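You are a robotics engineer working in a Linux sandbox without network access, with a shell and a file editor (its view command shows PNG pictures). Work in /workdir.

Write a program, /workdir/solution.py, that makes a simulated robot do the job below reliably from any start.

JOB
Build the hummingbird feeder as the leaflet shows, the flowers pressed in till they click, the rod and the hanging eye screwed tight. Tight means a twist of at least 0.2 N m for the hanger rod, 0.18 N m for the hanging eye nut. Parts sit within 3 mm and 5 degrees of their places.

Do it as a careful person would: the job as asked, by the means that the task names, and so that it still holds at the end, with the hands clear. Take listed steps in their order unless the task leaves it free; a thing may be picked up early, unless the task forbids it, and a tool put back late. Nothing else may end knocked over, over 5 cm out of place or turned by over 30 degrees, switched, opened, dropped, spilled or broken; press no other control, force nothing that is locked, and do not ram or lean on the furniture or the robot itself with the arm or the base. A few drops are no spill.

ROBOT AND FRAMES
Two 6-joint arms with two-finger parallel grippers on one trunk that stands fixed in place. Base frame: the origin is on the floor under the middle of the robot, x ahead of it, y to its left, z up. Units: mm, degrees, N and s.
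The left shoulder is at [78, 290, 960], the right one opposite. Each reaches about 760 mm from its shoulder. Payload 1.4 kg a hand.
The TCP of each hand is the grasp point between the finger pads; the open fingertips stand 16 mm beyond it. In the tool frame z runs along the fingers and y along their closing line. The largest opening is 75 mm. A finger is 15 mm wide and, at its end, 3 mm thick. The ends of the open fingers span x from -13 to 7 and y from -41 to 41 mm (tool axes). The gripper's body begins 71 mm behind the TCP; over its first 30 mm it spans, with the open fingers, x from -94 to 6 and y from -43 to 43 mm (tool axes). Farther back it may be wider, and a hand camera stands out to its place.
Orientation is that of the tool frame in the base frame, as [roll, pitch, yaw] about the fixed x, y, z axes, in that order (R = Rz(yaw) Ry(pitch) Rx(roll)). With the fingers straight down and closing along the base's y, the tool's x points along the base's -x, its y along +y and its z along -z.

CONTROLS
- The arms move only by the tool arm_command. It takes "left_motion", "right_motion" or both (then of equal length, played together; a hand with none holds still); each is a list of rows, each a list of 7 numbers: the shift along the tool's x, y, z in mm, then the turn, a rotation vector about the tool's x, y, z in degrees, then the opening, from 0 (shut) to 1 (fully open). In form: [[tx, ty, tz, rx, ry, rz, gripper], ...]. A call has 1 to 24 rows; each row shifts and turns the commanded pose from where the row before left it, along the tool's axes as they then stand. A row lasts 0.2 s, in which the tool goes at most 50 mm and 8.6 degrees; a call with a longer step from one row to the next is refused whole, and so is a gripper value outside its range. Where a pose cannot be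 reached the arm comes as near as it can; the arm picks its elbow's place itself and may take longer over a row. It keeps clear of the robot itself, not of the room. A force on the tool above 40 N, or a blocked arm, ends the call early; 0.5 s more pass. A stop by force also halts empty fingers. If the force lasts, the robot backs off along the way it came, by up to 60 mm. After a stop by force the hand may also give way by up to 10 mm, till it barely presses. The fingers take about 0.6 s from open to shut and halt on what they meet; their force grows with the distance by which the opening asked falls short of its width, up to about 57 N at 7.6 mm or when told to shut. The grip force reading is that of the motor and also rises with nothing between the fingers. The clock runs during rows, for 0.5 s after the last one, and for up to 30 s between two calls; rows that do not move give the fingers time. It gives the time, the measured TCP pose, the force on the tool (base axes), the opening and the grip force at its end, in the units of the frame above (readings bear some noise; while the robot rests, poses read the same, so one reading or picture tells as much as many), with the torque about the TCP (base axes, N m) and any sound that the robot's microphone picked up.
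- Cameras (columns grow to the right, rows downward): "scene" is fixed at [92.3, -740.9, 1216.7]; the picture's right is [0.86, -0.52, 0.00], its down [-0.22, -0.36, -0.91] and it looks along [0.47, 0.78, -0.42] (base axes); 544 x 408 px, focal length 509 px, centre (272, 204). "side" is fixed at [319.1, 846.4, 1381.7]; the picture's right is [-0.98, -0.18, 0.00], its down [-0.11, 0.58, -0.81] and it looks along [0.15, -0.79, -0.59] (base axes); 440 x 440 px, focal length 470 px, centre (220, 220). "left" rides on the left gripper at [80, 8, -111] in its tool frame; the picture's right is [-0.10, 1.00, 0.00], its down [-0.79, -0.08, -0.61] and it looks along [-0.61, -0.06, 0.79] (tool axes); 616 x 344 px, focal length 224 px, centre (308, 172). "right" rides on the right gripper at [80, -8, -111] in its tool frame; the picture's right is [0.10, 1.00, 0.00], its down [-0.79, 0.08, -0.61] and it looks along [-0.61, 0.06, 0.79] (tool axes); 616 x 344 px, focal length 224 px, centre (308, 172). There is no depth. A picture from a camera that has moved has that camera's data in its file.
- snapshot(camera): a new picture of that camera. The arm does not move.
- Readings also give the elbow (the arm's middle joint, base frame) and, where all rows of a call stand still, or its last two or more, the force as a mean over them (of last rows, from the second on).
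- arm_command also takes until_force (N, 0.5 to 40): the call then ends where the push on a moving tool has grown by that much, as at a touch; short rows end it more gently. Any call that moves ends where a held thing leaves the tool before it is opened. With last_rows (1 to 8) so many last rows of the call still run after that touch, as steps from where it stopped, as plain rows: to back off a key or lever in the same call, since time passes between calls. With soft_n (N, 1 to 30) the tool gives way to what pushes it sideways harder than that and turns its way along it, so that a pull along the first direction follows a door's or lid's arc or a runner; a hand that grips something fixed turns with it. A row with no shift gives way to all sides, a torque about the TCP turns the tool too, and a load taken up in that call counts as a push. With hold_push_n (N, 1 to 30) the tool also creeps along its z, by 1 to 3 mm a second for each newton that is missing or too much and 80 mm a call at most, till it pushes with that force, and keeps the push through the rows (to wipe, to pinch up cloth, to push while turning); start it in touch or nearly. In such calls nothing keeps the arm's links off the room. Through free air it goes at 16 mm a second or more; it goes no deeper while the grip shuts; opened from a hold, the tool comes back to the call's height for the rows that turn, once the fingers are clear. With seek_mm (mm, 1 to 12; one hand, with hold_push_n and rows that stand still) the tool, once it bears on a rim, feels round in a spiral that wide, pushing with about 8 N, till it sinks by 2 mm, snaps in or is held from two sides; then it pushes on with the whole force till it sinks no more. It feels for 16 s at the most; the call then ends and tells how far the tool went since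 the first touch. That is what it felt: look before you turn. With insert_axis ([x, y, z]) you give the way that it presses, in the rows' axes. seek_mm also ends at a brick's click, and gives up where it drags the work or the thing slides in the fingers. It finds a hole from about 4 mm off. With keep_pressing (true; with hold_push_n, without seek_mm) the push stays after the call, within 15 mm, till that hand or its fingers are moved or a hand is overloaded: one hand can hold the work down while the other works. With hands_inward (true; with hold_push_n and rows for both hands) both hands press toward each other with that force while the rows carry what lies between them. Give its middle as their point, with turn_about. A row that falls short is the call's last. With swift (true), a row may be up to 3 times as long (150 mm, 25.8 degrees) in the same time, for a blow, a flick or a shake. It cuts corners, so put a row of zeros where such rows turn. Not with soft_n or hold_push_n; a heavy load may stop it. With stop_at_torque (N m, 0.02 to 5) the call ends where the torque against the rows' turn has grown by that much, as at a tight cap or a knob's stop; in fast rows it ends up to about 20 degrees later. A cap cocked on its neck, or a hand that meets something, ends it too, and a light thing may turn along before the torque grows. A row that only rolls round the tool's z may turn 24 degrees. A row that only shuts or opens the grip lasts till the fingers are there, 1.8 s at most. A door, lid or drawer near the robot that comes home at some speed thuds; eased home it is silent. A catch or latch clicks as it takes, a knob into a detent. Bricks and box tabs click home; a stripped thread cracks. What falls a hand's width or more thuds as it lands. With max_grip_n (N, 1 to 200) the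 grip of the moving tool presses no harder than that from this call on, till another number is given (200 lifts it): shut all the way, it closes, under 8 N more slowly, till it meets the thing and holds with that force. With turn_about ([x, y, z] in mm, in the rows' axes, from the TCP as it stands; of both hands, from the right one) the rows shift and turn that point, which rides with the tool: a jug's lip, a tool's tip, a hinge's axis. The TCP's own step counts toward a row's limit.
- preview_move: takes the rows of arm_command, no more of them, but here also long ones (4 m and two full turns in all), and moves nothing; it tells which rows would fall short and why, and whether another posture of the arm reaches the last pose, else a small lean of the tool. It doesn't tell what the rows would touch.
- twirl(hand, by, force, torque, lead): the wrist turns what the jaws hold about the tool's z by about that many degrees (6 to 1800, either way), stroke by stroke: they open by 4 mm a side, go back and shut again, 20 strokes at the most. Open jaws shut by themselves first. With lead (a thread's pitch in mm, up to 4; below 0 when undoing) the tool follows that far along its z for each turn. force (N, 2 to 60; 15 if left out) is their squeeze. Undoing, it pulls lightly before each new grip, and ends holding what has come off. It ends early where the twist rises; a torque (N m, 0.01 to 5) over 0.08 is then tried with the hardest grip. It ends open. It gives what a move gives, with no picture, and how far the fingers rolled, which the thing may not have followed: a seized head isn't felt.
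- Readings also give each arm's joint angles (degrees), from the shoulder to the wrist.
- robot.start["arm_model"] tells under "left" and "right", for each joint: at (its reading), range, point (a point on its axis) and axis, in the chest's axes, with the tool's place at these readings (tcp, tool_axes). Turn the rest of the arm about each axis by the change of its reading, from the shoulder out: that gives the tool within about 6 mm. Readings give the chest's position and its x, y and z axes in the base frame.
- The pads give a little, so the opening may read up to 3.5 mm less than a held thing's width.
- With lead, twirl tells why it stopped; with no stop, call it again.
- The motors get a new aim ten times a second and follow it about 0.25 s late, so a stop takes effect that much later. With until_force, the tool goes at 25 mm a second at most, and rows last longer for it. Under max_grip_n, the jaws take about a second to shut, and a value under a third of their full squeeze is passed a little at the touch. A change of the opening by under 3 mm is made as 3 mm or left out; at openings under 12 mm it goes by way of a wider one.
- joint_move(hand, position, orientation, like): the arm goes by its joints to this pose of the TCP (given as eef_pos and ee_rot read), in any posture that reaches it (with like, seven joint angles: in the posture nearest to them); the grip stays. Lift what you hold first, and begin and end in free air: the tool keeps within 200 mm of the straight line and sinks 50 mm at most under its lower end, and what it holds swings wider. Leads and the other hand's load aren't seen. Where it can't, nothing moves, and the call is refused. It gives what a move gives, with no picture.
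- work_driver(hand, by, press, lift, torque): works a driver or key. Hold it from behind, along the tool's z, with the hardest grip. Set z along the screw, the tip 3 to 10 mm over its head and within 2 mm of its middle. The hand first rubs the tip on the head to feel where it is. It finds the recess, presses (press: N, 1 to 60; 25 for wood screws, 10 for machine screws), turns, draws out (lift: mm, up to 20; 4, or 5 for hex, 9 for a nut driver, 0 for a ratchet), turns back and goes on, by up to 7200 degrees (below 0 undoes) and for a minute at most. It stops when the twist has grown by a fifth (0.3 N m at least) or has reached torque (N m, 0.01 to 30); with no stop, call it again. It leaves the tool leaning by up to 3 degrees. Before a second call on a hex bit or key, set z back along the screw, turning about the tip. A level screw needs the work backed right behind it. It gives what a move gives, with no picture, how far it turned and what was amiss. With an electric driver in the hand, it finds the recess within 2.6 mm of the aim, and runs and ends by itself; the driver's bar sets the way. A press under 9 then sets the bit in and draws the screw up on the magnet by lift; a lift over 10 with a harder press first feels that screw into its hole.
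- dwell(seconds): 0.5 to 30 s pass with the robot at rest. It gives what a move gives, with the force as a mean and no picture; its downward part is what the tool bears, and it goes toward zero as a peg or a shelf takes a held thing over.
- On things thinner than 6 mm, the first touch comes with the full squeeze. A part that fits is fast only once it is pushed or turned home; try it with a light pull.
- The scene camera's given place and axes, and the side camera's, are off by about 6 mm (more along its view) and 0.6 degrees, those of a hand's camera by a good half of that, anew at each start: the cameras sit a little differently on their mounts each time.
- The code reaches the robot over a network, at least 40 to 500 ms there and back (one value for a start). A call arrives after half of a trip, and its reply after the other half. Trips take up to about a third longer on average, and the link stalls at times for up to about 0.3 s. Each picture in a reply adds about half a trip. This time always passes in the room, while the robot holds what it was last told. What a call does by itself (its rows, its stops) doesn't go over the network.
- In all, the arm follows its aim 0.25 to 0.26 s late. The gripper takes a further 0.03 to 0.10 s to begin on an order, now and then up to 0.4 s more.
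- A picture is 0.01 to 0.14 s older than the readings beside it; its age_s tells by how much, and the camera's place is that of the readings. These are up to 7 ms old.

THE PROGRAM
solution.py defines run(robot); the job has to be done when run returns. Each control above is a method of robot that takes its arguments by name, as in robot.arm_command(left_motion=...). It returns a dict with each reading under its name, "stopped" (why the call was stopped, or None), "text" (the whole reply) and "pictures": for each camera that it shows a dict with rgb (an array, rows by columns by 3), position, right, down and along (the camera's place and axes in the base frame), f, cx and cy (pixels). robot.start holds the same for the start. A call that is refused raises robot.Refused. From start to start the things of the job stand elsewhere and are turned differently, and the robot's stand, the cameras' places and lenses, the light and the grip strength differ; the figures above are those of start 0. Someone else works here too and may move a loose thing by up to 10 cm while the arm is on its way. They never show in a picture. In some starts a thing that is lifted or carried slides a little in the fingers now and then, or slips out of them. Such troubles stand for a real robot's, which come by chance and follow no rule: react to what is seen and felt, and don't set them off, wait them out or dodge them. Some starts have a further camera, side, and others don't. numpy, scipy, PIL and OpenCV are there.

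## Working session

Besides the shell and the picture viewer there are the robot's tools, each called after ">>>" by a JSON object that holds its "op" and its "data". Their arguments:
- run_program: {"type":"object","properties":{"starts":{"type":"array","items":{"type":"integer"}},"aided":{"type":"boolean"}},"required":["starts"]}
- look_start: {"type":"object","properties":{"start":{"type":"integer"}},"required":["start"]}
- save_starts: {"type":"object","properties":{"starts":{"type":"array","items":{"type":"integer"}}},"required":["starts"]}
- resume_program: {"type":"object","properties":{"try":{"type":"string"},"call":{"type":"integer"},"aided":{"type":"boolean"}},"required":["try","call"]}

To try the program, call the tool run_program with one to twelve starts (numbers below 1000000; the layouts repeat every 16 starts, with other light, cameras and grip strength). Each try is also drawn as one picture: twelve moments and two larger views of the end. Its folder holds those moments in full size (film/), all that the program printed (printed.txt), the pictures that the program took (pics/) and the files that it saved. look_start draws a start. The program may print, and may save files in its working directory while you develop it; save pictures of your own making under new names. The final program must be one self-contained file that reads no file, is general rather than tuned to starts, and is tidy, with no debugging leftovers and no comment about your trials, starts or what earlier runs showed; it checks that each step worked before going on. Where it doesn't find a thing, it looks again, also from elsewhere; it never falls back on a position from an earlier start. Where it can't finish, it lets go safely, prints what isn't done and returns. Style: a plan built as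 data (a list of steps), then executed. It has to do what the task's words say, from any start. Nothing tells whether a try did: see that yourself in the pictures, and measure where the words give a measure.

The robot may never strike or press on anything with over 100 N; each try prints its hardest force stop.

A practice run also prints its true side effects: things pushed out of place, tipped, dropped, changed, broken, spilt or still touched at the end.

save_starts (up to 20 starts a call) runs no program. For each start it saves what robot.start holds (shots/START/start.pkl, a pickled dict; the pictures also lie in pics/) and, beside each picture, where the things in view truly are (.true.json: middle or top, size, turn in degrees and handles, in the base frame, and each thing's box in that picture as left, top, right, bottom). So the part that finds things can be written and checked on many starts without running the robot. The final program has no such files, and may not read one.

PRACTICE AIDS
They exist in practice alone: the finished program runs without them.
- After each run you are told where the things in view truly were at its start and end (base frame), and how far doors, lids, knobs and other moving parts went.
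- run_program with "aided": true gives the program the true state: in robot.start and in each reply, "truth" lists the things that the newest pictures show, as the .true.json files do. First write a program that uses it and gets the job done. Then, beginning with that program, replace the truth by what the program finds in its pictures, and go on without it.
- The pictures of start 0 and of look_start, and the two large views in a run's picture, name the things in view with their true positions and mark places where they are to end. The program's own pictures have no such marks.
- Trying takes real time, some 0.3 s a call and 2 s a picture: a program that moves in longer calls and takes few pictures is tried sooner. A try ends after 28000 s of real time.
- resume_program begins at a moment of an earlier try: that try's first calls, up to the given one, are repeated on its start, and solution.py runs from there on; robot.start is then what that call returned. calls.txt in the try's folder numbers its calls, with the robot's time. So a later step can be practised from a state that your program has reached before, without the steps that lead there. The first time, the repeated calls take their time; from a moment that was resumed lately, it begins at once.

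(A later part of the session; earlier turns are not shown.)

```bash
cd /workdir/dev; cat src/a_geometry.py src/b_shapes.py
```

```text
"""Builds the hummingbird feeder.

The hand cameras find the parts by fitting their outlines. Every fit also feeds one Kalman filter that
learns where the arms, the cameras and the parts truly are. The plan at the end lists the steps.
Lengths are in mm, angles in degrees; a pose is a 4 x 4 matrix.
"""
from collections import namedtuple
from contextlib import suppress
from functools import cached_property, partial

import cv2
import numpy as np
from scipy.spatial import ConvexHull
from scipy.spatial.transform import Rotation

cv2.setNumThreads(1)
UP = np.array([0.0, 0.0, 1.0])


# ---------------------------------------------------------------- geometry

def norm(v):
    return np.linalg.norm(v, axis=-1)


def unit(v):
    return v / (norm(v)[..., None] + 1e-12)


def ramp(x, low, high):
    return np.clip((x - low) / (high - low), 0, 1)


def rot(vector):
    vector = np.array(vector, float)
    return Rotation.from_rotvec(vector.reshape(-1, 3), degrees=True).as_matrix().reshape(vector.shape + (3,))


def turn_of(R):
    return Rotation.from_matrix(R.reshape(-1, 3, 3)).as_rotvec(degrees=True).reshape(R.shape[:-1])


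def nearest_rotation(columns):
    u, _, vt = np.linalg.svd(np.array(columns, float).T)
    return u @ vt


def frame(p=(0, 0, 0), R=np.eye(3)):
    p, R = np.asarray(p, float), np.asarray(R, float)
    T = np.zeros(np.broadcast_shapes(p.shape[:-1], R.shape[:-2]) + (4, 4))
    T[..., :3, :3], T[..., :3, 3], T[..., 3, 3] = R, p, 1
    return T


def spin(angle):
    return frame(R=rot(np.multiply.outer(angle, UP)))


def inv(T):
    R = T[..., :3, :3].swapaxes(-1, -2)
    return frame(-(R @ T[..., :3, 3:])[..., 0], R)


def put(T, points):
    """Points given in the frame T, in the axes that T itself is given in."""
    points = np.asarray(points, float)
    return points @ T[..., :3, :3].swapaxes(-1, -2) + (T[..., None, :3, 3] if points.ndim > 1 else T[..., :3, 3])


def gap(A, B):
    """Shift and turn from pose A to pose B."""
    return np.concatenate([B[..., :3, 3] - A[..., :3, 3], turn_of(B[..., :3, :3] @ A[..., :3, :3].swapaxes(-1, -2))], -1)


def moved(T, step):
    return frame(T[..., :3, 3] + step[..., :3], rot(step[..., 3:]) @ T[..., :3, :3])


def raised(T, height):
    return frame(np.multiply.outer(height, UP)) @ T


def lever(arm):
    """Carries a small shift and turn over to a point that lies arm further on."""
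    M = np.eye(6)
    M[:3, 3:] = np.radians(np.cross(np.eye(3), arm)).T
    return M


def angle(a, b):
    return np.degrees(np.arccos(np.clip((unit(a) * unit(b)).sum(-1), -1, 1)))


def heading(v):
    return np.degrees(np.arctan2(v[..., 1], v[..., 0]))


def around(angles):
    a = np.radians(angles)
    return np.stack([np.cos(a), np.sin(a), 0 * a], -1)


def circle(radius, centre, count):
    """Points of a level circle, with their tangents and outward directions."""
    out = around(np.arange(count) * 360 / count)
    return radius * out + centre, np.cross(UP, out), out


def line(a, b, step):
    a, b = np.array(a, float), np.array(b, float)
    count = int(norm(b - a) / step) + 1
    return a + np.outer((np.arange(count) + 0.5) / count, b - a), np.tile(unit(b - a), (count, 1))


def hidden(profile, eye, points, through=False):
    """Whether a solid turned about z lies between the eye and each point (through: anywhere on that ray)."""
    a = np.asarray(profile, float)
    dr, dz = (np.roll(a, -1, 0) - a).T
    dz = np.where(np.abs(dz) < 1e-3, 1e-3, dz)
    d = points - eye
    r0, r1 = a[:, 0] + dr / dz * (eye[2] - a[:, 1]), dr / dz * d[:, 2:]
    A = (d[:, :2] ** 2).sum(1)[:, None] - r1 ** 2
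    B = (d[:, :2] @ eye[:2])[:, None] - r0 * r1
    D = B * B - A * (eye[:2] @ eye[:2] - r0 ** 2)
    root, A = np.sqrt(np.maximum(D, 0)), np.where(np.abs(A) < 1e-9, 1e-9, A)
    end = np.inf if through else 1 - 1.5 / norm(d)[:, None]
    hit = np.zeros(len(points), bool)
    for t in ((-B - root) / A, (root - B) / A):
        along = (eye[2] + t * d[:, 2:] - a[:, 1]) / dz
        hit |= ((D > 0) & (along >= 0) & (along <= 1) & (t > 0) & (t < end)).any(1)
    return hit


class Block:
    """A convex piece of the gripper."""

    def __init__(self, *sections):
        self.corners = np.array([(x, y, z) for z, xs, ys in sections for x in xs for y in ys], float)
        self.planes = np.unique(ConvexHull(self.corners).equations.round(6), axis=0)

    def distance(self, poses, points):
        """For each pose of the block, how far it is from the nearest of the points."""
        planes = (self.planes @ inv(poses)).astype(np.float32)
        return (planes @ np.c_[points, np.ones(len(points))].T.astype(np.float32)).max(-2).min(-1)

    def hides(self, eye, points, margin):
        outside = self.planes[:, :3] @ eye + self.planes[:, 3] - margin
        if outside.max() < 0:
            return np.zeros(len(points), bool)
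        closing = (points - eye) @ self.planes[:, :3].T
        t = -outside / np.where(np.abs(closing) < 1e-9, 1e-9, closing)
        return np.where(closing < 0, t, 0).max(1) < np.where(closing < 0, 1, np.minimum(t, 1)).min(1)


# ---------------------------------------------------------------- shapes

FINGER = [Block((16, (6.4, -5.5), (0, 2.7)), (-12, (6.5, -29.5), (0, 7.5))),
          Block((-12, (6.5, -29.5), (0, 7.5)), (-32, (7, -50), (0, 16))),
          Block((-32, (7, -50), (0, 16)), (-50, (7, -92), (0, 25)), (-70, (7, -100), (0, 25)))]
PALM = [Block((-68, (6, -94), (-50, 50)), (-101, (6, -94), (-45, 45))),
        Block((-101, (-10, -95), (-36, 36)), (-270, (10, -95), (-50, 50))),
        Block((-103, (70, 91), (-22, 22)), (-122, (-10, 105), (-22, 22)), (-138, (70, 87), (-22, 22)))]
FINGER_EDGES = [([(6.3, 2.8, 14.9), (6.4, 4.7, 4), (6.5, 7.5, -12), (6.9, 12.4, -24.6)], (0.3, 1, 0)),
                ([(-6.1, 0.2, 13.8), (-17.6, 0.2, 0.5), (-36.4, 1.4, -20.1)], (-0.3, -1, 0)),
                ([(5.1, 0.3, 15.6), (-6, 0.3, 15.6)], (0, -1, 0.3)),
                ([(5.8, 0.3, 15), (6.5, 2.2, 15.1)], (1, 0, 1))]
TIP = 16.0
BOARD = 9.0
PORT_RADIUS = 44.0
STEM = [(0, 0), (2.6, 0), (3.8, 1.6), (3.8, 8.3), (8, 8.3), (8, 16), (14.2, 21), (0, 21)]


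def skin(profile):
    """The contour of a turned solid, whose profile runs anticlockwise in (r, z)."""
    a = np.asarray(profile, float)
    run = np.roll(a, -1, 0) - a
    normal = unit(run[:, ::-1] * (1, -1))

    def contour(eye, step):
        found = []
        for (r, z), along, n, before in zip(a, run, normal, np.roll(normal, 1, 0)):
            if r > 0.5 and before[0] * n[1] - before[1] * n[0] > 0:
                P, T, out = circle(r, z * UP, max(10, int(6.3 * r / step)))
                sight = np.c_[((eye - P) * out).sum(1), (eye - P)[:, 2]]
                keep = (sight @ before > 0) != (sight @ n > 0)
                found.append((P[keep], T[keep], out[keep] * (before + n)[0] + UP * (before + n)[1]))
            if n[0] > 0.05 and norm(along) > 0.7 * step:
                c = (r * n[0] - n[1] * (eye[2] - z)) / (n[0] * norm(eye[:2]) + 1e-6)
                for side in (1, -1) if abs(c) < 1 else ():
                    out = around(heading(eye) + side * np.degrees(np.arccos(c)))
                    P, T = line(r * out + z * UP, (r + along[0]) * out + (z + along[1]) * UP, step)
                    found.append((P, T, np.tile(n[0] * out + n[1] * UP, (len(P), 1))))
        P, T, O = map(np.concatenate, zip(*found))
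        keep = ~hidden(a, eye, P + 0.3 * O, through=True)
        return P[keep], T[keep], O[keep]
    return contour


def rim(radius, centre, hole=False):
    """A circular edge that shows from above."""
    def contour(eye, step):
        P, T, O = circle(radius, np.array(centre, float), max(10, int(6.3 * radius / step)))
        keep = np.full(len(P), eye[2] - centre[2] > 0.25 * norm(eye))
        return P[keep], T[keep], O[keep] * (-1 if hole else 1)
    return contour


def wire(radius, path):
    """Both sides of a round bar along path(step)."""
    def contour(eye, step):
        P, T = path(step)[:2]
        out = unit(np.cross(T, eye - P))
        return np.r_[P + radius * out, P - radius * out], np.r_[T, T], np.r_[out, -out]
    return contour


def petals(eye, step):
    """The flower's outline: its petals and, seen from the side, its stem."""
    found = []
    for way in around(np.arange(6) * 60.0):
        P, T, O = circle(7.0, 9.3 * way + (0, 0, 23.2), max(14, int(50 / step)))
        P[:, 2] -= 1.8 * ((O @ eye > 0) == (eye[2] > 22))
        found.append([x[O @ way > 0.35] for x in (P, T, O)])
    if eye[2] < 0.88 * norm(eye):
        P, T, O = skin(STEM)(eye, step)
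        clear = ~hidden([(0, 21), (16, 21), (16, 23), (0, 23)], eye, P + O, through=True)
        found.append((P[clear], T[clear], O[clear]))
    P, T, O = map(np.concatenate, zip(*found))
    keep = ~hidden(STEM, eye, P + O, through=True)
    return P[keep], T[keep], O[keep]


def eye_loop(step):
    P, T, _ = circle(11.0, 0, max(16, int(70 / step)))
    keep = P[:, 1] > -7
    return P[keep][:, [0, 2, 1]] + (0, 0, 26.4), T[keep][:, [0, 2, 1]]


def finger_contours(width):
    def contour(eye, step):
        found = []
        for side in (1, -1):
            for path, out in FINGER_EDGES:
                path = (np.array(path) + (0, width / 2, 0)) * (1, side, 1)
                for a, b in zip(path, path[1:]):
                    P, T = line(a, b, step / 2)
                    found.append((P, T, np.tile(np.multiply(out, (1, side, 1)), (len(P), 1))))
        return map(np.concatenate, zip(*found))
    return [('dark', contour)]


class Shape:
    """A part in its own frame (origin under its middle, z along its axis), as measured in pictures.

    solid is its turned body, bars are (radius, path) besides, contours are (look of the edge, contour),
    symmetry is the turn about z after which it looks the same (0: any turn).
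    """

    def __init__(self, colour, solid, contours, bars=(), symmetry=0):
        self.colour, self.solid, self.symmetry = colour, np.array(solid, float), symmetry
        self.contours = list(contours) + [(colour, wire(*bar)) for bar in bars]
        cloud = [circle(r, z * UP, int(1.1 * r) + 4)[0] for a, b in zip(solid, solid[1:]) for r, z in (a, *line(a, b, 7)[0])]
        self.cloud = np.concatenate(cloud + [path(5)[0] + r * way for r, path in bars for way in (UP, -UP)])
        self.radius, self.height = norm(self.cloud[:, :2]).max(), self.cloud[:, 2].max()
        self.middle, self.size = self.height / 2 * UP, np.hypot(self.radius, self.height / 2)


def make_shapes():
    basin = [(0, 0), (53.4, 0), (64.2, 33.6), (61, 33.6), (52, 3), (9, 3), (7.5, 36), (3.3, 36), (3.3, 67), (0, 68)]
    cover = [(0, 0), (67.5, 0), (67.5, 9), (12.8, 9), (12.8, 27.8), (0, 27.8)]
    hub = [(13.6, 0), (18.6, 0), (18.6, 15.5), (13.6, 15.5)]
    flower = STEM[:-2] + [(15, 21.5), (15, 23), (0, 23)]
    rod = [(0, 0.5), (14.2, 0.5), (14.2, 12), (8, 12), (3.8, 20), (3.8, 72.5), (11.7, 76.8), (11.7, 79.6), (2.8, 79.6),
           (2.7, 138), (0, 138.5)]
    roof = [(0, 0), (74.2, 0), (74.2, 2), (13.4, 24.7), (13.4, 43.2), (0, 43.2)]
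    cup = [(0, 0), (23.7, 0), (26.7, 23.7), (8, 23.7), (8, 27.7), (0, 27.7)]
    nut = [(0, 0), (7.2, 0), (7.2, 4.2), (13.1, 4.2), (13.1, 11.8), (0, 11.8)]
    spokes = [(3.0, lambda step, way=way: line(22 * way + 2.4 * UP, 78 * way + 2.4 * UP, 1.5 * step))
              for way in around(45.0 + 90 * np.arange(4))]
    ports = [('lit', rim(4.1, PORT_RADIUS * way + 9 * UP, hole=True)) for way in around(90.0 * np.arange(4))]
    return {
        'basin': Shape('white', basin, [('white', rim(64.2, (0, 0, 33.6))), ('any', skin([(0, 0), (53.4, 0), (64.2, 33.6), (0, 33.6)])),
                                        ('brass', wire(3.3, lambda step: line((0, 0, 40), (0, 0, 66), step / 2)))]),
        'cover': Shape('red', cover, [('red', skin(cover)), ('any', rim(4.4, (0, 0, 27.8), hole=True))] + ports, symmetry=90),
        'ring': Shape('green', hub, [('green', skin(hub)), ('any', rim(13.4, (0, 0, 15.5), hole=True))],
                      spokes + [(3.3, lambda step: circle(84.7, 2.8 * UP, int(350 / step)))], symmetry=90),
        'flower': Shape('yellow', flower, [('yellow', petals), ('yellow', rim(3.5, (0, 0, 21.6), hole=True))], symmetry=60),
        'rod': Shape('brass', rod, [('brass', skin(rod))]),
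        'roof': Shape('red', roof, [('red', skin(roof)), ('any', rim(3.2, (0, 0, 43.2), hole=True))]),
        'cup': Shape('green', cup, [('green', skin(cup)), ('any', rim(23.7, (0, 0, 23.7), hole=True)),
                                    ('any', rim(8, (0, 0, 27.7))), ('any', rim(3.3, (0, 0, 27.7), hole=True))]),
        'nut': Shape('brass', nut, [('brass', skin(nut))], [(1.7, eye_loop)], symmetry=180),
    }


SHAPES = make_shapes()
```

```bash
cd /workdir/dev; cat src/c_pictures.py src/d_world.py
```

```text
# ---------------------------------------------------------------- pictures

def colour_match(colour, rgb):
    """How much each pixel looks like the named colour, from 0 to 1."""
    r, g, b = rgb[..., 0], rgb[..., 1], rgb[..., 2]
    total, hue = r + g + b + 30, (g - b) / (np.maximum(r - b, 0) + 6)
    if colour == 'red':
        return ramp(hue, 0.36, 0.2) * ramp(r - g, 18, 36)
    if colour == 'green':
        return ramp((g - r) / total, 0, 0.06)
    if colour == 'yellow':
        return ramp((g - b) / (r + 10), 0.42, 0.55) * ramp(hue, 0.62, 0.74) * ramp((g - r) / total, 0.05, 0.02)
    return ramp(b / (np.maximum(r, g) + 5), 0.62, 0.76) * ramp(total, 150, 260)


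def brassy(rgb, ground):
    """Brass has the hue of wood, but less blue than whatever lies around it."""
    r, g, b = rgb[..., 0], rgb[..., 1], rgb[..., 2]
    hue, bluer = (g - b) / (np.maximum(r - b, 0) + 6), (ground[..., 2] + 5) / (ground[..., 0] + 15) - (b + 5) / (r + 15)
    return ramp(bluer, 0.04, 0.16) * ramp(hue, 0.2, 0.33) * ramp(r - g, -8, 4)


def yellower(rgb, ground):
    """In shadow a flower turns brown, but it stays yellower than the wood around it."""
    def tint(colour):
        return (colour[..., 1] - colour[..., 2]) / (colour[..., 0] + 20)
    return ramp(tint(rgb) - tint(ground), 0.1, 0.22) * ramp(tint(rgb), 0.36, 0.46) * ramp(rgb[..., 0] - rgb[..., 1], -12, 0)


def leaning(colour, rgb):
    """How far each pixel leans to the named colour, whatever the light; a step of 1 is a clear one."""
    r, g, b = rgb[..., 0], rgb[..., 1], rgb[..., 2]
    total = r + g + b + 20
    if colour == 'red':
        return (r - 2 * g + b) / total / 0.25
    if colour == 'green':
        return (g - r) / total / 0.1
    if colour == 'yellow':
        return (np.minimum(r, g) - b) / total / 0.08
    return (b - r) / total / 0.12


LEAST_LEANING = {'red': 0.4, 'green': -1.0, 'yellow': 1.2, 'white': -1.8}


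def edge_match(look, inside, outside):
    """How much the colours on the two sides look like such an edge, from 0 to 1."""
    if look in ('dark', 'lit'):
        brighter = np.log((outside.sum(-1) + 40) / (inside.sum(-1) + 40))
        return ramp(brighter, 0.1, 0.6) if look == 'dark' else ramp(-brighter, 0.03, 0.25)
    contrast = ramp(norm(inside - outside) / np.sqrt(np.minimum(inside.sum(-1) + outside.sum(-1) + 60, 500) / 500), 8, 45)
    if look == 'any':
        return 0.7 * contrast
    if look == 'brass':
        return contrast * (0.35 + 0.65 * brassy(inside, outside)) * (1 - 0.8 * brassy(outside, inside))
    lean = leaning(look, inside)
    step = np.maximum(ramp(lean - leaning(look, outside), 0.25, 1), 0.35 * contrast * ramp(lean - leaning(look, outside), -0.4, 0))
    return np.maximum(colour_match(look, inside) - colour_match(look, outside), step * ramp(lean - LEAST_LEANING[look], 0, 0.6))


Outline = namedtuple('Outline', 'points tangents outward looks')


def whole_outline(contours, eye, spacing):
    """Points on the contours as the eye sees them, spacing (radians) apart."""
    found = [(*contour(eye, spacing * norm(eye)), look) for look, contour in contours]
    return Outline(*(np.concatenate([piece[i] for piece in found]) for i in range(3)),
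                   np.concatenate([np.full(len(piece[0]), piece[3]) for piece in found]))


class Picture:
    """One picture of a hand's camera. Points are given in the camera's axes."""

    def __init__(self, camera, data):
        self.camera, self.rgb, self.f = camera, data['rgb'].astype(np.float32), data['f']
        self.centre, self.size = np.array([data['cx'], data['cy']]) - 0.5, np.array(self.rgb.shape[1::-1])

    @cached_property
    def smooth(self):
        return cv2.GaussianBlur(self.rgb, (0, 0), 0.7)

    @cached_property
    def ground(self):
        return cv2.medianBlur(self.smooth.astype(np.uint8), 61).astype(np.float32)

    def pixel(self, points):
        return self.centre + self.f * points[..., :2] / np.maximum(points[..., 2:], 1)

    def ray(self, pixel):
        return unit(np.append((pixel - self.centre) / self.f, 1))

    def within(self, points, border=4):
        pixel = self.pixel(points)
        return (points[..., 2] > 20) & ((pixel > border) & (pixel < self.size - 1 - border)).all(-1)

    def sample(self, pixel, exact=False):
        image, how = (self.rgb, cv2.INTER_CUBIC) if exact else (self.smooth, cv2.INTER_LINEAR)
        return np.maximum(cv2.remap(image, pixel.astype(np.float32), None, how, borderMode=cv2.BORDER_REPLICATE), 0)

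    def normals(self, C, outline):
        points = put(C, outline.points)
        pixel = self.pixel(points)
        along, out = (self.pixel(points + 0.1 * way @ C[:3, :3].T) - pixel for way in (outline.tangents, outline.outward))
        normal = unit(along[:, ::-1] * (-1, 1))
        return points, pixel, normal * np.sign((out * normal).sum(1))[:, None]

    def scores(self, C, outline, shifts, spread):
        """How well the outline, at pose C and moved by each of the shifts, lies on edges."""
        points, _, normal = self.normals(C, outline)
        points = points + shifts[:, None]
        pixel, seen = self.pixel(points), self.within(points)
        inside, outside = self.sample(pixel - spread * normal), self.sample(pixel + spread * normal)
        total = sum((edge_match(look, inside[:, k], outside[:, k]) * seen[:, k]).sum(1)
                    for look in set(outline.looks) for k in [outline.looks == look])
        return total / np.maximum(seen.sum(1), 0.6 * len(normal))

    def edges(self, pixel, normal, looks, reach):
        """Along each normal, the offset of the best edge within reach (pixels) and how good it is."""
        offsets = np.arange(-reach - 2, reach + 2.1, 0.5)
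        strip, beside = pixel[:, None] + offsets[:, None] * normal[:, None], 0.7 * normal[:, None, ::-1] * (-1, 1)
        rgb = (self.sample(strip + beside, True) + self.sample(strip - beside, True)) / 2
        slope = norm(rgb[:, 2:] - rgb[:, :-2])
        before, at, after = slope[:, 2:-4], slope[:, 3:-3], slope[:, 4:-2]
        match = np.zeros(at.shape)
        for look in set(looks):
            k = looks == look
            match[k] = edge_match(look, rgb[k, 1:-7], rgb[k, 7:-1])
        match *= (at >= before) & (at > after)
        best = np.arange(len(at)), (match * at / (at + 20) * np.exp(-0.5 * (offsets[4:-4] / reach) ** 2)).argmax(1)
        a, b, c = before[best], at[best], after[best]
        return offsets[4:-4][best[1]] + np.clip(0.25 * (a - c) / np.minimum(a - 2 * b + c, -1e-6), -0.5, 0.5), match[best]

    def blobs(self, colour):
        """Middle pixel and area of each patch of a colour, the largest first."""
        if colour == 'brass':
            match = brassy(self.smooth, self.ground) * ramp(norm(self.smooth - self.ground), 25, 45) * (self.ground[..., 0] > 50)
        else:
            match = colour_match(colour, self.smooth)
        on_wood = self.ground[..., 0] > 1.3 * self.ground[..., 2] + 15
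        if colour == 'yellow':
            match = np.maximum(match, yellower(self.smooth, self.ground) * on_wood)
        if colour == 'green':
            match = np.maximum(match, ramp(leaning(colour, self.smooth), -0.3, 0.5) * ramp(self.smooth[..., 1] - self.smooth[..., 2], 1, 6) * on_wood)
        mask = cv2.morphologyEx((match > 0.5).astype(np.uint8), cv2.MORPH_CLOSE, np.ones((3, 3)))
        _, _, stats, middles = cv2.connectedComponentsWithStats(mask)
        return [(middles[i], stats[i, 4]) for i in np.argsort(-stats[:, 4]) if i and stats[i, 4] > 12]

    def detail(self, pixel, radius):
        """How much the brightness changes around a pixel in the direction in which it changes least."""
        patch = cv2.getRectSubPix(self.smooth.sum(-1), (2 * int(radius) + 3,) * 2, tuple(pixel))
        slopes = np.reshape(np.gradient(np.log(patch + 40)), (2, -1))
        return np.sqrt(np.linalg.eigvalsh(slopes @ slopes.T / slopes.shape[1])[0]) * np.sqrt(radius / 8)


# ---------------------------------------------------------------- what is where

Fit = namedtuple('Fit', 'state rows misses quality count')


class Body:
    """A camera or a part: an uncertain pose in the frame of its parent (None: the room)."""

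    def __init__(self, world, parent, base, doubt, kind=None):
        self.world, self.parent, self.base, self.kind = world, parent, base, kind
        self.at = world.unknowns(doubt)
        self.known = self.sure = self.fitted = self.level = False

    @property
    def shape(self):
        return SHAPES[self.kind]

    @property
    def local(self):
        return moved(self.base, self.world.state[self.at])

    @property
    def pose(self):
        return self.parent.pose @ self.local if self.parent else self.local

    @property
    def place(self):
        return self.pose[:3, 3]

    @property
    def carried(self):
        return isinstance(self.parent, Arm) or self.parent is not None and self.parent.carried

    @property
    def cloud(self):
        """Points on the part and on what is mounted on it, in its own frame."""
        return np.concatenate([self.shape.cloud] + [put(part.local, part.cloud) for part in self.world.things() if part.parent is self])

    def jacobian(self):
        above = self.parent.pose if self.parent else np.eye(4)
        J = lever(self.place - above[:3, 3]) @ self.parent.jacobian() if self.parent else np.zeros((6, len(self.world.state)))
        J[:, self.at] += np.kron(np.eye(2), above[:3, :3])
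        return J

    def put_at(self, local, doubt=None):
        self.base, self.world.state[self.at] = local, 0
        if doubt is not None:
            self.world.spread[self.at] = self.world.spread[:, self.at] = 0
            self.loosen(doubt)

    def loosen(self, doubt):
        self.world.spread[self.at, self.at] += np.square(doubt)

    def hand_to(self, parent):
        """From now on it moves with another parent."""
        pose, J = self.pose, self.jacobian()
        self.parent = parent
        self.put_at(inv(parent.pose) @ pose if parent else pose)
        now = self.jacobian()
        own, now[:, self.at] = now[:, self.at].copy(), 0
        F = np.eye(len(self.world.state))
        F[self.at] = own.T @ (J - now)
        self.world.spread = F @ self.world.spread @ F.T


class World:
    """A Kalman filter over the errors of the arms, the mounts of the cameras and the poses of the parts."""

    def __init__(self):
        self.state, self.spread, self.arms, self.parts = np.zeros(0), np.zeros((0, 0)), [], {}
        self.table, self.leads = self.unknowns([12.0], [735.0]), []

    def unknowns(self, doubt, guess=0.0):
        at = len(self.state) + np.arange(len(doubt))
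        self.state, self.spread = np.r_[self.state, guess + np.zeros(len(at))], np.pad(self.spread, (0, len(at)))
        self.spread[at, at] = np.square(doubt)
        return at

    @property
    def board(self):
        return self.state[self.table[0]] + BOARD

    def things(self):
        return [part for part in self.parts.values() if part.known]

    def gain(self, rows, spread):
        return np.linalg.solve(rows @ spread @ rows.T + np.eye(len(rows)), rows @ spread).T

    def learn(self, rows, misses):
        """Takes in that rows times the change of the state should be misses, give or take 1."""
        K = self.gain(rows, self.spread)
        self.state = self.state + K @ misses
        self.spread = self.spread - K @ rows @ self.spread
        self.spread = (self.spread + self.spread.T) / 2

    def surprise(self, rows, misses):
        return misses @ np.linalg.solve(rows @ self.spread @ rows.T + np.eye(len(rows)), misses)

    def seen_from(self, camera, body):
        """The body's pose in the camera's axes, and how that changes with the state."""
        eye, pose = camera.pose, body.pose
        G = body.jacobian() - lever(pose[:3, 3] - eye[:3, 3]) @ camera.jacobian()
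        return inv(eye) @ pose, np.kron(np.eye(2), eye[:3, :3].T) @ G

    def past_parts(self, eye, points, skip):
        """Which of the points no part but skip hides from the eye."""
        clear, sight = np.ones(len(points), bool), unit(points - eye)
        for part in self.things():
            pose = part.pose
            if part is not skip and norm(np.cross(put(pose, part.shape.middle) - eye, sight)).min() < part.shape.size:
                back = inv(pose)
                clear &= ~hidden(part.shape.solid, put(back, eye), put(back, points))
        return clear

    def in_sight(self, eye, points, skip):
        """Which of the points no gripper and no other part hides from the eye."""
        clear = self.past_parts(eye, points, skip)
        for arm in self.arms if not isinstance(skip, Arm) else ():
            for pose, block in arm.blocks():
                back = inv(pose)
                clear &= ~block.hides(put(back, eye), put(back, points), 1.2)
        return clear

    def outline(self, picture, body, step):
        """The body's contours that the picture should show, a point every step pixels."""
        eye, pose = picture.camera.pose, body.pose
        local = put(inv(pose), eye[:3, 3])
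        contours = finger_contours(body.width) if isinstance(body, Arm) else body.shape.contours
        P, T, O, looks = whole_outline(contours, local, step / picture.f)
        keep = picture.within(put(inv(eye) @ pose, P))
        if keep.any():
            keep &= self.in_sight(eye[:3, 3], put(pose, P + 0.5 * O), body)
            if not isinstance(body, Arm):
                keep &= ~hidden(body.shape.solid, local, P + 0.8 * O + 1.5 * unit(local - P))
        return Outline(P[keep], T[keep], O[keep], looks[keep]), keep.mean()

    def search(self, picture, body, spread):
        """Moves the state to where the outline lies best on edges, over the range that the spread allows."""
        C, G = self.seen_from(picture.camera, body)
        outline, _ = self.outline(picture, body, 4)
        if len(outline.points) < 6:
            return 0
        middle = outline.points.mean(0)
        p = put(C, middle)
        J = picture.f / p[2] * np.c_[np.eye(2), -p[:2] / p[2]]
        carry = (lever(p - C[:3, 3]) @ G)[:3]
        S = J @ carry @ spread @ carry.T @ J.T
        reach = np.clip(2.5 * np.sqrt(np.diag(S)), 1, 70)
        stride = max(1.0, np.sqrt(reach.prod()) / 14)
        grid = np.stack(np.meshgrid(*(np.arange(-(r // stride), r // stride + 1) * stride for r in reach)), -1).reshape(-1, 2)
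        K = spread @ carry.T @ J.T @ np.linalg.inv(S + 1e-6 * np.eye(2))
        thinned = Outline(*(x[::len(outline.points) // 70 + 1] for x in outline))
        score = picture.scores(C, thinned, grid @ (carry @ K).T, max(1.4, 0.7 * stride))
        self.state = self.state + K @ grid[(score * (1 - 0.1 * norm(grid / reach) ** 2)).argmax()]
        return reach.max()

    def refine(self, picture, body, start, spread, reaches):
        """Draws the outline onto the edges near it; start and spread tell what was believed before."""
        for i, reach in enumerate(reaches):
            if i == 0 or reach != reaches[i - 1]:
                outline, _ = self.outline(picture, body, 3.5 if reach > 2 else 2.5)
            if len(outline.points) < 8:
                return None
            C, G = self.seen_from(picture.camera, body)
            P, pixel, normal = picture.normals(C, outline)
            offset, match = picture.edges(pixel, normal, outline.looks, reach)
            pull = picture.f / P[:, 2:] * np.c_[normal, -(normal * P[:, :2]).sum(1) / P[:, 2]]
            J = np.c_[pull, np.radians(np.cross(P - C[:3, 3], pull)), np.ones(len(P))]
            middle, scale = P.mean(0), max(0.003, 0.25 / norm(pixel - pixel.mean(0)).mean())
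            floor = np.diag([0.1, 0.1, 0.1, 0.4, 0.4, 0.4]) ** 2 + np.pad(np.outer(middle, middle) * scale ** 2, (0, 3))
            floor = lever(C[:3, 3] - middle) @ floor @ lever(C[:3, 3] - middle).T
            sure, left = min(1, 30 / (match.sum() + 1e-6)) / (0.15 * reach) ** 2, offset
            for _ in range(3):
                weight = match * sure / (1 + (left / (0.3 * reach)) ** 2)
                H, g = J.T @ (weight[:, None] * J), J.T @ (weight * offset)
                H[6, 6] += 1 / 0.25 ** 2
                values, vectors = np.linalg.eigh(H[:6, :6] - np.outer(H[:6, 6], H[6, :6]) / H[6, 6])
                values = np.sqrt(np.maximum(values, 1e-9))
                A = (vectors * values).T
                soften = np.linalg.inv(np.linalg.cholesky(np.eye(6) + A @ floor @ A.T))
                rows = soften @ A @ G
                misses = soften @ (vectors.T @ (g[:6] - H[:6, 6] * g[6] / H[6, 6]) / values) + rows @ (self.state - start)
                state = start + self.gain(rows, spread) @ misses
                left = offset - J[:, :6] @ G @ (state - self.state)
            self.state = state
        good = match * (np.abs(left) < 1.0)
        return Fit(state, rows, misses, good.mean(), good.sum())

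    def turn_to_fit(self, picture, part):
        """The turn about its axis at which a part's outline fits best."""
        C = inv(picture.camera.pose) @ part.pose
        turns = np.arange(-0.5, 0.5, 3 / part.shape.symmetry / (1 if part.shape.radius > 50 else 0.3)) * part.shape.symmetry
        outlines = (whole_outline(part.shape.contours, inv(C @ spin(turn))[:3, 3], 3 / picture.f) for turn in turns)
        return turns[np.argmax([picture.scores(C @ spin(turn), outline, np.zeros((1, 3)), 1.3)[0]
                                for turn, outline in zip(turns, outlines)])]

    def best_of(self, body, trials, least, enough):
        """Keeps what the best of the trials makes of the body, if its quality is over least. Returns that quality, or 0."""
        best = start = least, body.base, self.state, self.spread
        for trial in trials:
            body.base, self.state, self.spread = start[1], start[2].copy(), start[3].copy()
            best = max(best, (trial(), body.base, self.state, self.spread), key=lambda outcome: outcome[0])
            if best[0] > enough:
                break
        body.base, self.state, self.spread = best[1:]
        return 0.0 if best is start else best[0]

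    def track(self, picture, body, slack=2.0, least=0.35):
        """Measures a body near where it is believed to be, allowing that it has moved by slack. Returns the quality, or 0."""
        if self.outline(picture, body, 8)[1] < 0.2:
            return 0.0
        start, spread = self.state.copy(), self.spread.copy()
        give = np.zeros(len(start))
        if not isinstance(body, Arm):
            loose = body.parent if body.fitted else body
            give[loose.at] = np.square(slack * np.array([1, 1, 0.15, 0.1, 0.1, 1] if loose.parent is None else [1] * 6))
        vague = self.search(picture, body, spread + np.diag(give)) > 20
        fit = self.refine(picture, body, start, spread + np.diag(give), (9, 9, 4, 4, 2, 2)[0 if vague else 2:])
        self.state = start
        if fit is None or fit.quality < least or fit.count < 6:
            return 0.0
        if self.surprise(fit.rows, fit.misses) > 16:
            self.spread = spread + np.diag(give)
            if self.surprise(fit.rows, fit.misses) > 40:
                self.spread = spread
                return 0.0
        self.learn(fit.rows, fit.misses)
        return fit.quality
```

```bash
cd /workdir/dev; cat src/e_arm.py src/f_finding.py
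```

```text
# ---------------------------------------------------------------- arms

JOINTS = [0, 1, 3, 4, 5, 6]
LEAST_BEND = 28.5


def read_pose(reading, side):
    return frame(reading[side + '_eef_pos'], Rotation.from_euler('xyz', reading[side + '_ee_rot'], degrees=True).as_matrix())


class Chain:
    """An arm as its motors know it. Takes one set of joint angles or many."""

    def __init__(self, start, side):
        model, chest = start['arm_model'][side], np.array(start['chest position'], float)
        self.zero, self.limits = np.array(model['at'])[JOINTS], np.array(model['range'], float)[JOINTS].T
        self.limits[0, 2] = LEAST_BEND
        self.points, self.axes = np.array(model['point'])[JOINTS] + chest, unit(np.array(model['axis'])[JOINTS])
        self.tool = frame(model['tcp'] + chest, nearest_rotation(model['tool_axes']))
        self.twists = np.zeros((6, 4, 4))
        self.twists[:, :3, :3] = np.cross(np.eye(3), self.axes[:, None])
        self.twists[:, :3, 3] = np.cross(self.points, self.axes)

    def links(self, q):
        """The tool's pose, and a point and the axis of each joint."""
        a = np.radians(q - self.zero)[..., None, None]
        E = np.eye(4) + np.sin(a) * self.twists + (1 - np.cos(a)) * (self.twists @ self.twists)
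        for i in range(1, 6):
            E[..., i, :, :] = E[..., i - 1, :, :] @ E[..., i, :, :]
        R = E[..., :3, :3]
        return E[..., 5, :, :] @ self.tool, (R @ self.points[..., None])[..., 0] + E[..., :3, 3], (R @ self.axes[..., None])[..., 0]

    def jacobian(self, q):
        T, points, axes = self.links(q)
        return T, np.concatenate([np.radians(np.cross(axes, T[..., None, :3, 3] - points)), axes], -1).swapaxes(-1, -2)

    def loads(self, q):
        """How hard the gripper's weight pulls on each joint."""
        T, points, axes = self.links(q)
        return (np.cross(put(T, (-40, 0, -80))[..., None, :] - points, -UP) * axes).sum(-1) / 160

    def solve(self, T, q):
        """Joint angles near q for the pose, and by how much they miss it."""
        q = np.broadcast_to(np.maximum(q, self.limits[0] - 12), T.shape[:-2] + (6,))
        for _ in range(14):
            F, J = self.jacobian(q)
            miss = gap(F, T)
            if np.abs(miss).max() < 2e-3:
                break
            Jt = J.swapaxes(-1, -2)
            step = np.linalg.solve(Jt @ J + 1e-3 * np.eye(6), Jt @ miss[..., None])[..., 0]
            q = q + step * np.minimum(1, 35 / (np.abs(step).max(-1, keepdims=True) + 1e-9))
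            q = np.clip(q, self.limits[0] - 12, self.limits[1] + 12)
        return q, np.abs(miss).max(-1)


class Arm:
    """An arm as it truly stands: its joints are offset, have play and bend under the gripper's weight."""
    PLAY = np.array([0.12, 0.06, 0.06, 0.08, 0.1, 0.15])

    def __init__(self, world, start, side):
        self.world, self.side, self.chain = world, side, Chain(start, side)
        self.offset = world.unknowns([1.0, 1.0, 1.0, 1.8, 1.8, 4.0])
        self.play = world.unknowns(self.PLAY)
        self.bend = world.unknowns([0, 0.12, 0.12, 0.3, 0.4, 0], np.array([0, 0.05, 0.08, 0.7, 0.5, 0]))
        self.shoulder = Body(world, None, frame(self.chain.points[0]), [2, 2, 2, 0.6, 0.6, 0])
        picture = start['pictures'][side]
        eye = frame(picture['position'], nearest_rotation([picture['right'], picture['down'], picture['along']]))
        self.camera = Body(world, self, inv(read_pose(start, side)) @ eye, [3, 3, 3, 0.35, 0.35, 0.35])
        self.q = self.chain.zero
        self.read(start)
        world.arms.append(self)

    def read(self, reading):
        """Takes in a reading; the tool's pose in it is finer than its joint angles."""
        q = np.array(reading[self.side + '_joint angles'])[JOINTS]
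        T, J = self.chain.jacobian(q)
        weight = np.array([0.3, 0.3, 0.3, 1, 1, 1])
        J = weight[:, None] * J
        q = q + np.linalg.solve(J.T @ J + np.eye(6), J.T @ (weight * gap(T, read_pose(reading, self.side))))
        travel, world = np.abs(q - self.q), self.world
        kept = np.ones(len(world.state))
        kept[self.play] = np.exp(-np.maximum(travel - 0.04, 0) / 1.0)
        world.state, world.spread = world.state * kept, world.spread * np.outer(kept, kept)
        world.spread[self.play, self.play] += self.PLAY ** 2 * (1 - kept[self.play] ** 2)
        world.spread[self.offset, self.offset] += 4e-5 * travel
        self.q, self.load, self.width, self.memo = q, self.chain.loads(q), reading[self.side + '_grip_width'], None

    def errors(self, load):
        state = self.world.state
        return state[self.offset] + state[self.play] + state[self.bend] * load

    @property
    def mount(self):
        return self.shoulder.local @ inv(self.shoulder.base)

    def pose_at(self, q):
        return self.mount @ self.chain.links(q + self.errors(self.chain.loads(q)))[0]

    def kinematics(self):
        key = self.world.state[self.offset[0]:self.shoulder.at[-1] + 1].tobytes()
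        if self.memo is None or self.memo[0] != key:
            T, J = self.chain.jacobian(self.q + self.errors(self.load))
            self.memo = key, self.mount @ T, J
        return self.memo[1:]

    @property
    def pose(self):
        return self.kinematics()[0]

    def jacobian(self):
        T, by_joint = self.kinematics()
        J = lever(T[:3, 3] - self.shoulder.place) @ self.shoulder.jacobian()
        J[:, self.offset] = J[:, self.play] = by_joint
        J[:, self.bend] = by_joint * self.load
        return J

    def solve(self, T, near=None):
        """Joint readings that put the tool truly at T, and how far they stay from the joints' ends."""
        q, miss = self.chain.solve(inv(self.mount) @ T, self.q if near is None else near)
        q = q - self.errors(self.chain.loads(q - self.errors(0)))
        room = np.minimum(q - self.chain.limits[0], self.chain.limits[1] - q).min(-1)
        return q, np.where(miss < 0.1, room, -99.0)

    def blocks(self, pose=None, width=None):
        pose, width = self.pose if pose is None else pose, self.width if width is None else width
        jaws = [pose @ frame((0, side * width / 2, 0), np.diag([1.0, side, 1.0])) for side in (1, -1)]
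        return [(jaw, block) for jaw in jaws for block in FINGER] + [(pose, block) for block in PALM]


# ---------------------------------------------------------------- finding the parts

FLOWERS = ['flower 1', 'flower 2', 'flower 3', 'flower 4']
PARTS = ['basin', 'ring', 'cover', 'roof', 'cup', *FLOWERS, 'rod', 'nut']
TABLE = np.array([(230, -620), (790, 760)])

Stance = namedtuple('Stance', 'tilt lift give seen')
STANCES = {'basin': [Stance(0, 0, 3, 34)], 'ring': [Stance(0, 0, 4, 8)], 'cover': [Stance(0, 0, 4, 14)],
           'roof': [Stance(0, 0, 4, 21)], 'cup': [Stance(0, 0, 10, 14)], 'flower': [Stance(0, 0, 3, 21), Stance(61, 3, 5, 21)],
           'rod': [Stance(0, 0, 2, 30), Stance(0, 0, 2, 8), Stance(92, 14.5, 3, 40), Stance(92, 14.5, 3, 8)],
           'nut': [Stance(90, 12, 10, 10), Stance(0, 0, 3, 12)]}
PATCH = {'basin': (2500, 22000, 650), 'ring': (900, 6000, 650), 'cover': (3500, 22000, 650), 'roof': (3500, 26000, 650),
         'cup': (600, 4500, 560), 'flower': (250, 1500, 520), 'rod': (350, 3000, 560), 'nut': (100, 1200, 520)}


def height_rows(world, part):
    rows = part.jacobian()[2:3].copy()
    rows[0, world.table] -= 1
    return rows


def settle(world, part):
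    """Uses that a loose part stands level on the board or on the table, once the pictures leave no doubt."""
    if part.level or part.parent:
        return
    pose, J = part.pose, part.jacobian()
    stance = min(STANCES[part.kind], key=lambda stance: abs(stance.tilt - angle(pose[:3, 2], UP)))
    if stance.tilt == 0:
        rows, misses = J[3:5] / 0.15, np.degrees(np.cross(pose[:3, 2], UP))[:2] / 0.15
        if world.surprise(rows, misses) > 12:
            return
        world.learn(rows, misses)
    rows = height_rows(world, part)
    above, doubt = part.place[2] - stance.lift - world.board, np.sqrt(rows @ world.spread @ rows.T).item()
    for level in (0, -BOARD):
        if abs(above - level) < 2.5 * doubt + 0.7 and (doubt < 1.6 or level == 0 and part.shape.radius > 50):
            give = 0.25 if stance.tilt == 0 else 1.0
            world.learn(rows / give, np.array([level - above]) / give)
            part.level = True
            return


def patch_point(world, picture, pixel, height):
    eye = picture.camera.pose
    ray = eye[:3, :3] @ picture.ray(pixel)
    return eye[:3, 3] + ray * (world.board + height - eye[2, 3]) / min(ray[2], -1e-3)


def resting_pose(world, picture, pixel, stance, turn):
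    R = rot(turn * UP) @ rot((stance.tilt, 0, 0))
    return frame(patch_point(world, picture, pixel, stance.lift + R[2, 2] * stance.seen) - R[:, 2] * stance.seen, R)


def try_stance(world, picture, part, pixel, stance, turn):
    """Fits the part to a patch, supposing that it rests in that stance. Returns how well that went."""
    turning = 12 if stance.tilt else 4 if part.shape.symmetry else 0
    part.put_at(resting_pose(world, picture, pixel, stance, turn), [40, 40, 40, stance.give, stance.give, turning])
    world.learn(height_rows(world, part) / 4, np.array([-0.5]))
    start, near = world.state.copy(), np.zeros(len(world.state))
    near[part.at[:2]] = (0.25 * part.shape.size + 1) ** 2
    world.search(picture, part, np.diag(near))
    if part.shape.radius > 50:
        start = world.state.copy()
        world.refine(picture, part, start, world.spread, (9, 9, 5))
    if part.shape.symmetry and not stance.tilt:
        part.base = part.base @ spin(world.turn_to_fit(picture, part))
    fit = world.refine(picture, part, start, world.spread, (4, 4, 2, 2))
    if fit is None or world.outline(picture, part, 8)[1] < 0.45:
        return 0.0
    world.state = start
    doubt = 0.012 * world.surprise(fit.rows, fit.misses) + 0.12 * ramp(norm(part.place - picture.camera.place), 200, 400) * (stance.tilt > 0)
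    world.learn(fit.rows, fit.misses)
    return fit.quality - doubt


def likely_turns(world, picture, part, pixel, stance):
    """The two most likely headings of a part that lies on its side."""
    turns, scores = np.arange(0, 360, 15.0), []
    shifts = np.stack(np.meshgrid(*[np.arange(-9, 9.1, 1.5)] * 2, 0), -1).reshape(-1, 3) @ picture.camera.pose[:3, :3]
    for turn in turns:
        C = inv(picture.camera.pose) @ resting_pose(world, picture, pixel, stance, turn)
        scores.append(picture.scores(C, whole_outline(part.shape.contours, inv(C)[:3, 3], 3 / picture.f), shifts, 1.3).max())
    first = np.argmax(scores)
    return turns[first], turns[np.argmax(np.where(np.abs((turns - turns[first] + 180) % 360 - 180) > 40, scores, 0))]


def stances(world, picture, part, pixel):
    """A trial for each way in which the part may rest at that pixel."""
    for stance in STANCES[part.kind]:
        for turn in likely_turns(world, picture, part, pixel, stance) if stance.tilt else (0,):
            yield partial(try_stance, world, picture, part, pixel, stance, turn)


def explained(world, picture, pixel, colour):
    """Whether a patch belongs to a part that is already accounted for."""
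    eye = picture.camera.pose
    ray = eye[:3, :3] @ picture.ray(pixel)
    for part in world.things():
        alike = colour in (part.shape.colour, 'brass') and (part.kind, colour) != ('ring', 'brass')
        if part.sure and alike or (part.kind, colour) == ('rod', 'yellow'):
            if norm(np.cross(put(part.pose, part.shape.cloud) - eye[:3, 3], ray)).min() < 7 or (
                    part.kind == 'ring' and norm(np.cross(part.place - eye[:3, 3], ray)) < 30):
                return True
    return False


def patches(world, picture, part):
    """The patches in the picture whose colour, size and place suit the part."""
    low, high, farthest = PATCH[part.kind]
    for pixel, area in picture.blobs(part.shape.colour):
        point = patch_point(world, picture, pixel, 15)
        distance = norm(point - picture.camera.place)
        area = area * (distance / picture.f) ** 2 * picture.ray(pixel)[2] ** 3
        if (not low < area < high or distance > farthest or (point[:2] < TABLE[0]).any() or (point[:2] > TABLE[1]).any()
                or explained(world, picture, pixel, part.shape.colour)):
            continue
        if part.kind != 'nut' or (picture.detail(pixel, 14 * picture.f / distance) > 0.05
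                                  and world.in_sight(picture.camera.place, point + 12 * around([0, 120, 240]), part).all()):
            yield pixel, point


def find(world, picture):
    """Looks all over the picture for the loose parts whose place is not sure. Poor fits are kept as leads."""
    def missing(kind):
        return [part for part in world.parts.values() if part.kind == kind and not part.sure and part.parent is None]

    for kinds in (['basin'], ['ring'], ['cover', 'roof'], ['cup'], ['rod'], ['flower'], ['nut']):
        options = []
        for part in [part for kind in kinds for part in missing(kind)[:1]]:
            before = part.base, world.state, world.spread
            for pixel, point in patches(world, picture, part):
                score = world.best_of(part, stances(world, picture, part, pixel), 0, 0.78)
                part.base, world.state, world.spread = before
                options.append((score - (0.001 * norm((point - part.place)[:2]) if part.known else 0), part.kind, pixel, point))
        for score, kind, pixel, point in sorted(options, key=lambda option: -option[0]):
            if missing(kind) and not explained(world, picture, pixel, SHAPES[kind].colour):
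                part = min(missing(kind), key=lambda part: norm(part.place - point) if part.known else 60)
                if score > 0.6 and world.best_of(part, stances(world, picture, part, pixel), 0.5, 0.78):
                    part.known, part.sure, part.level = True, True, False
                    settle(world, part)
                else:
                    world.leads.append((score, kind, point))
```

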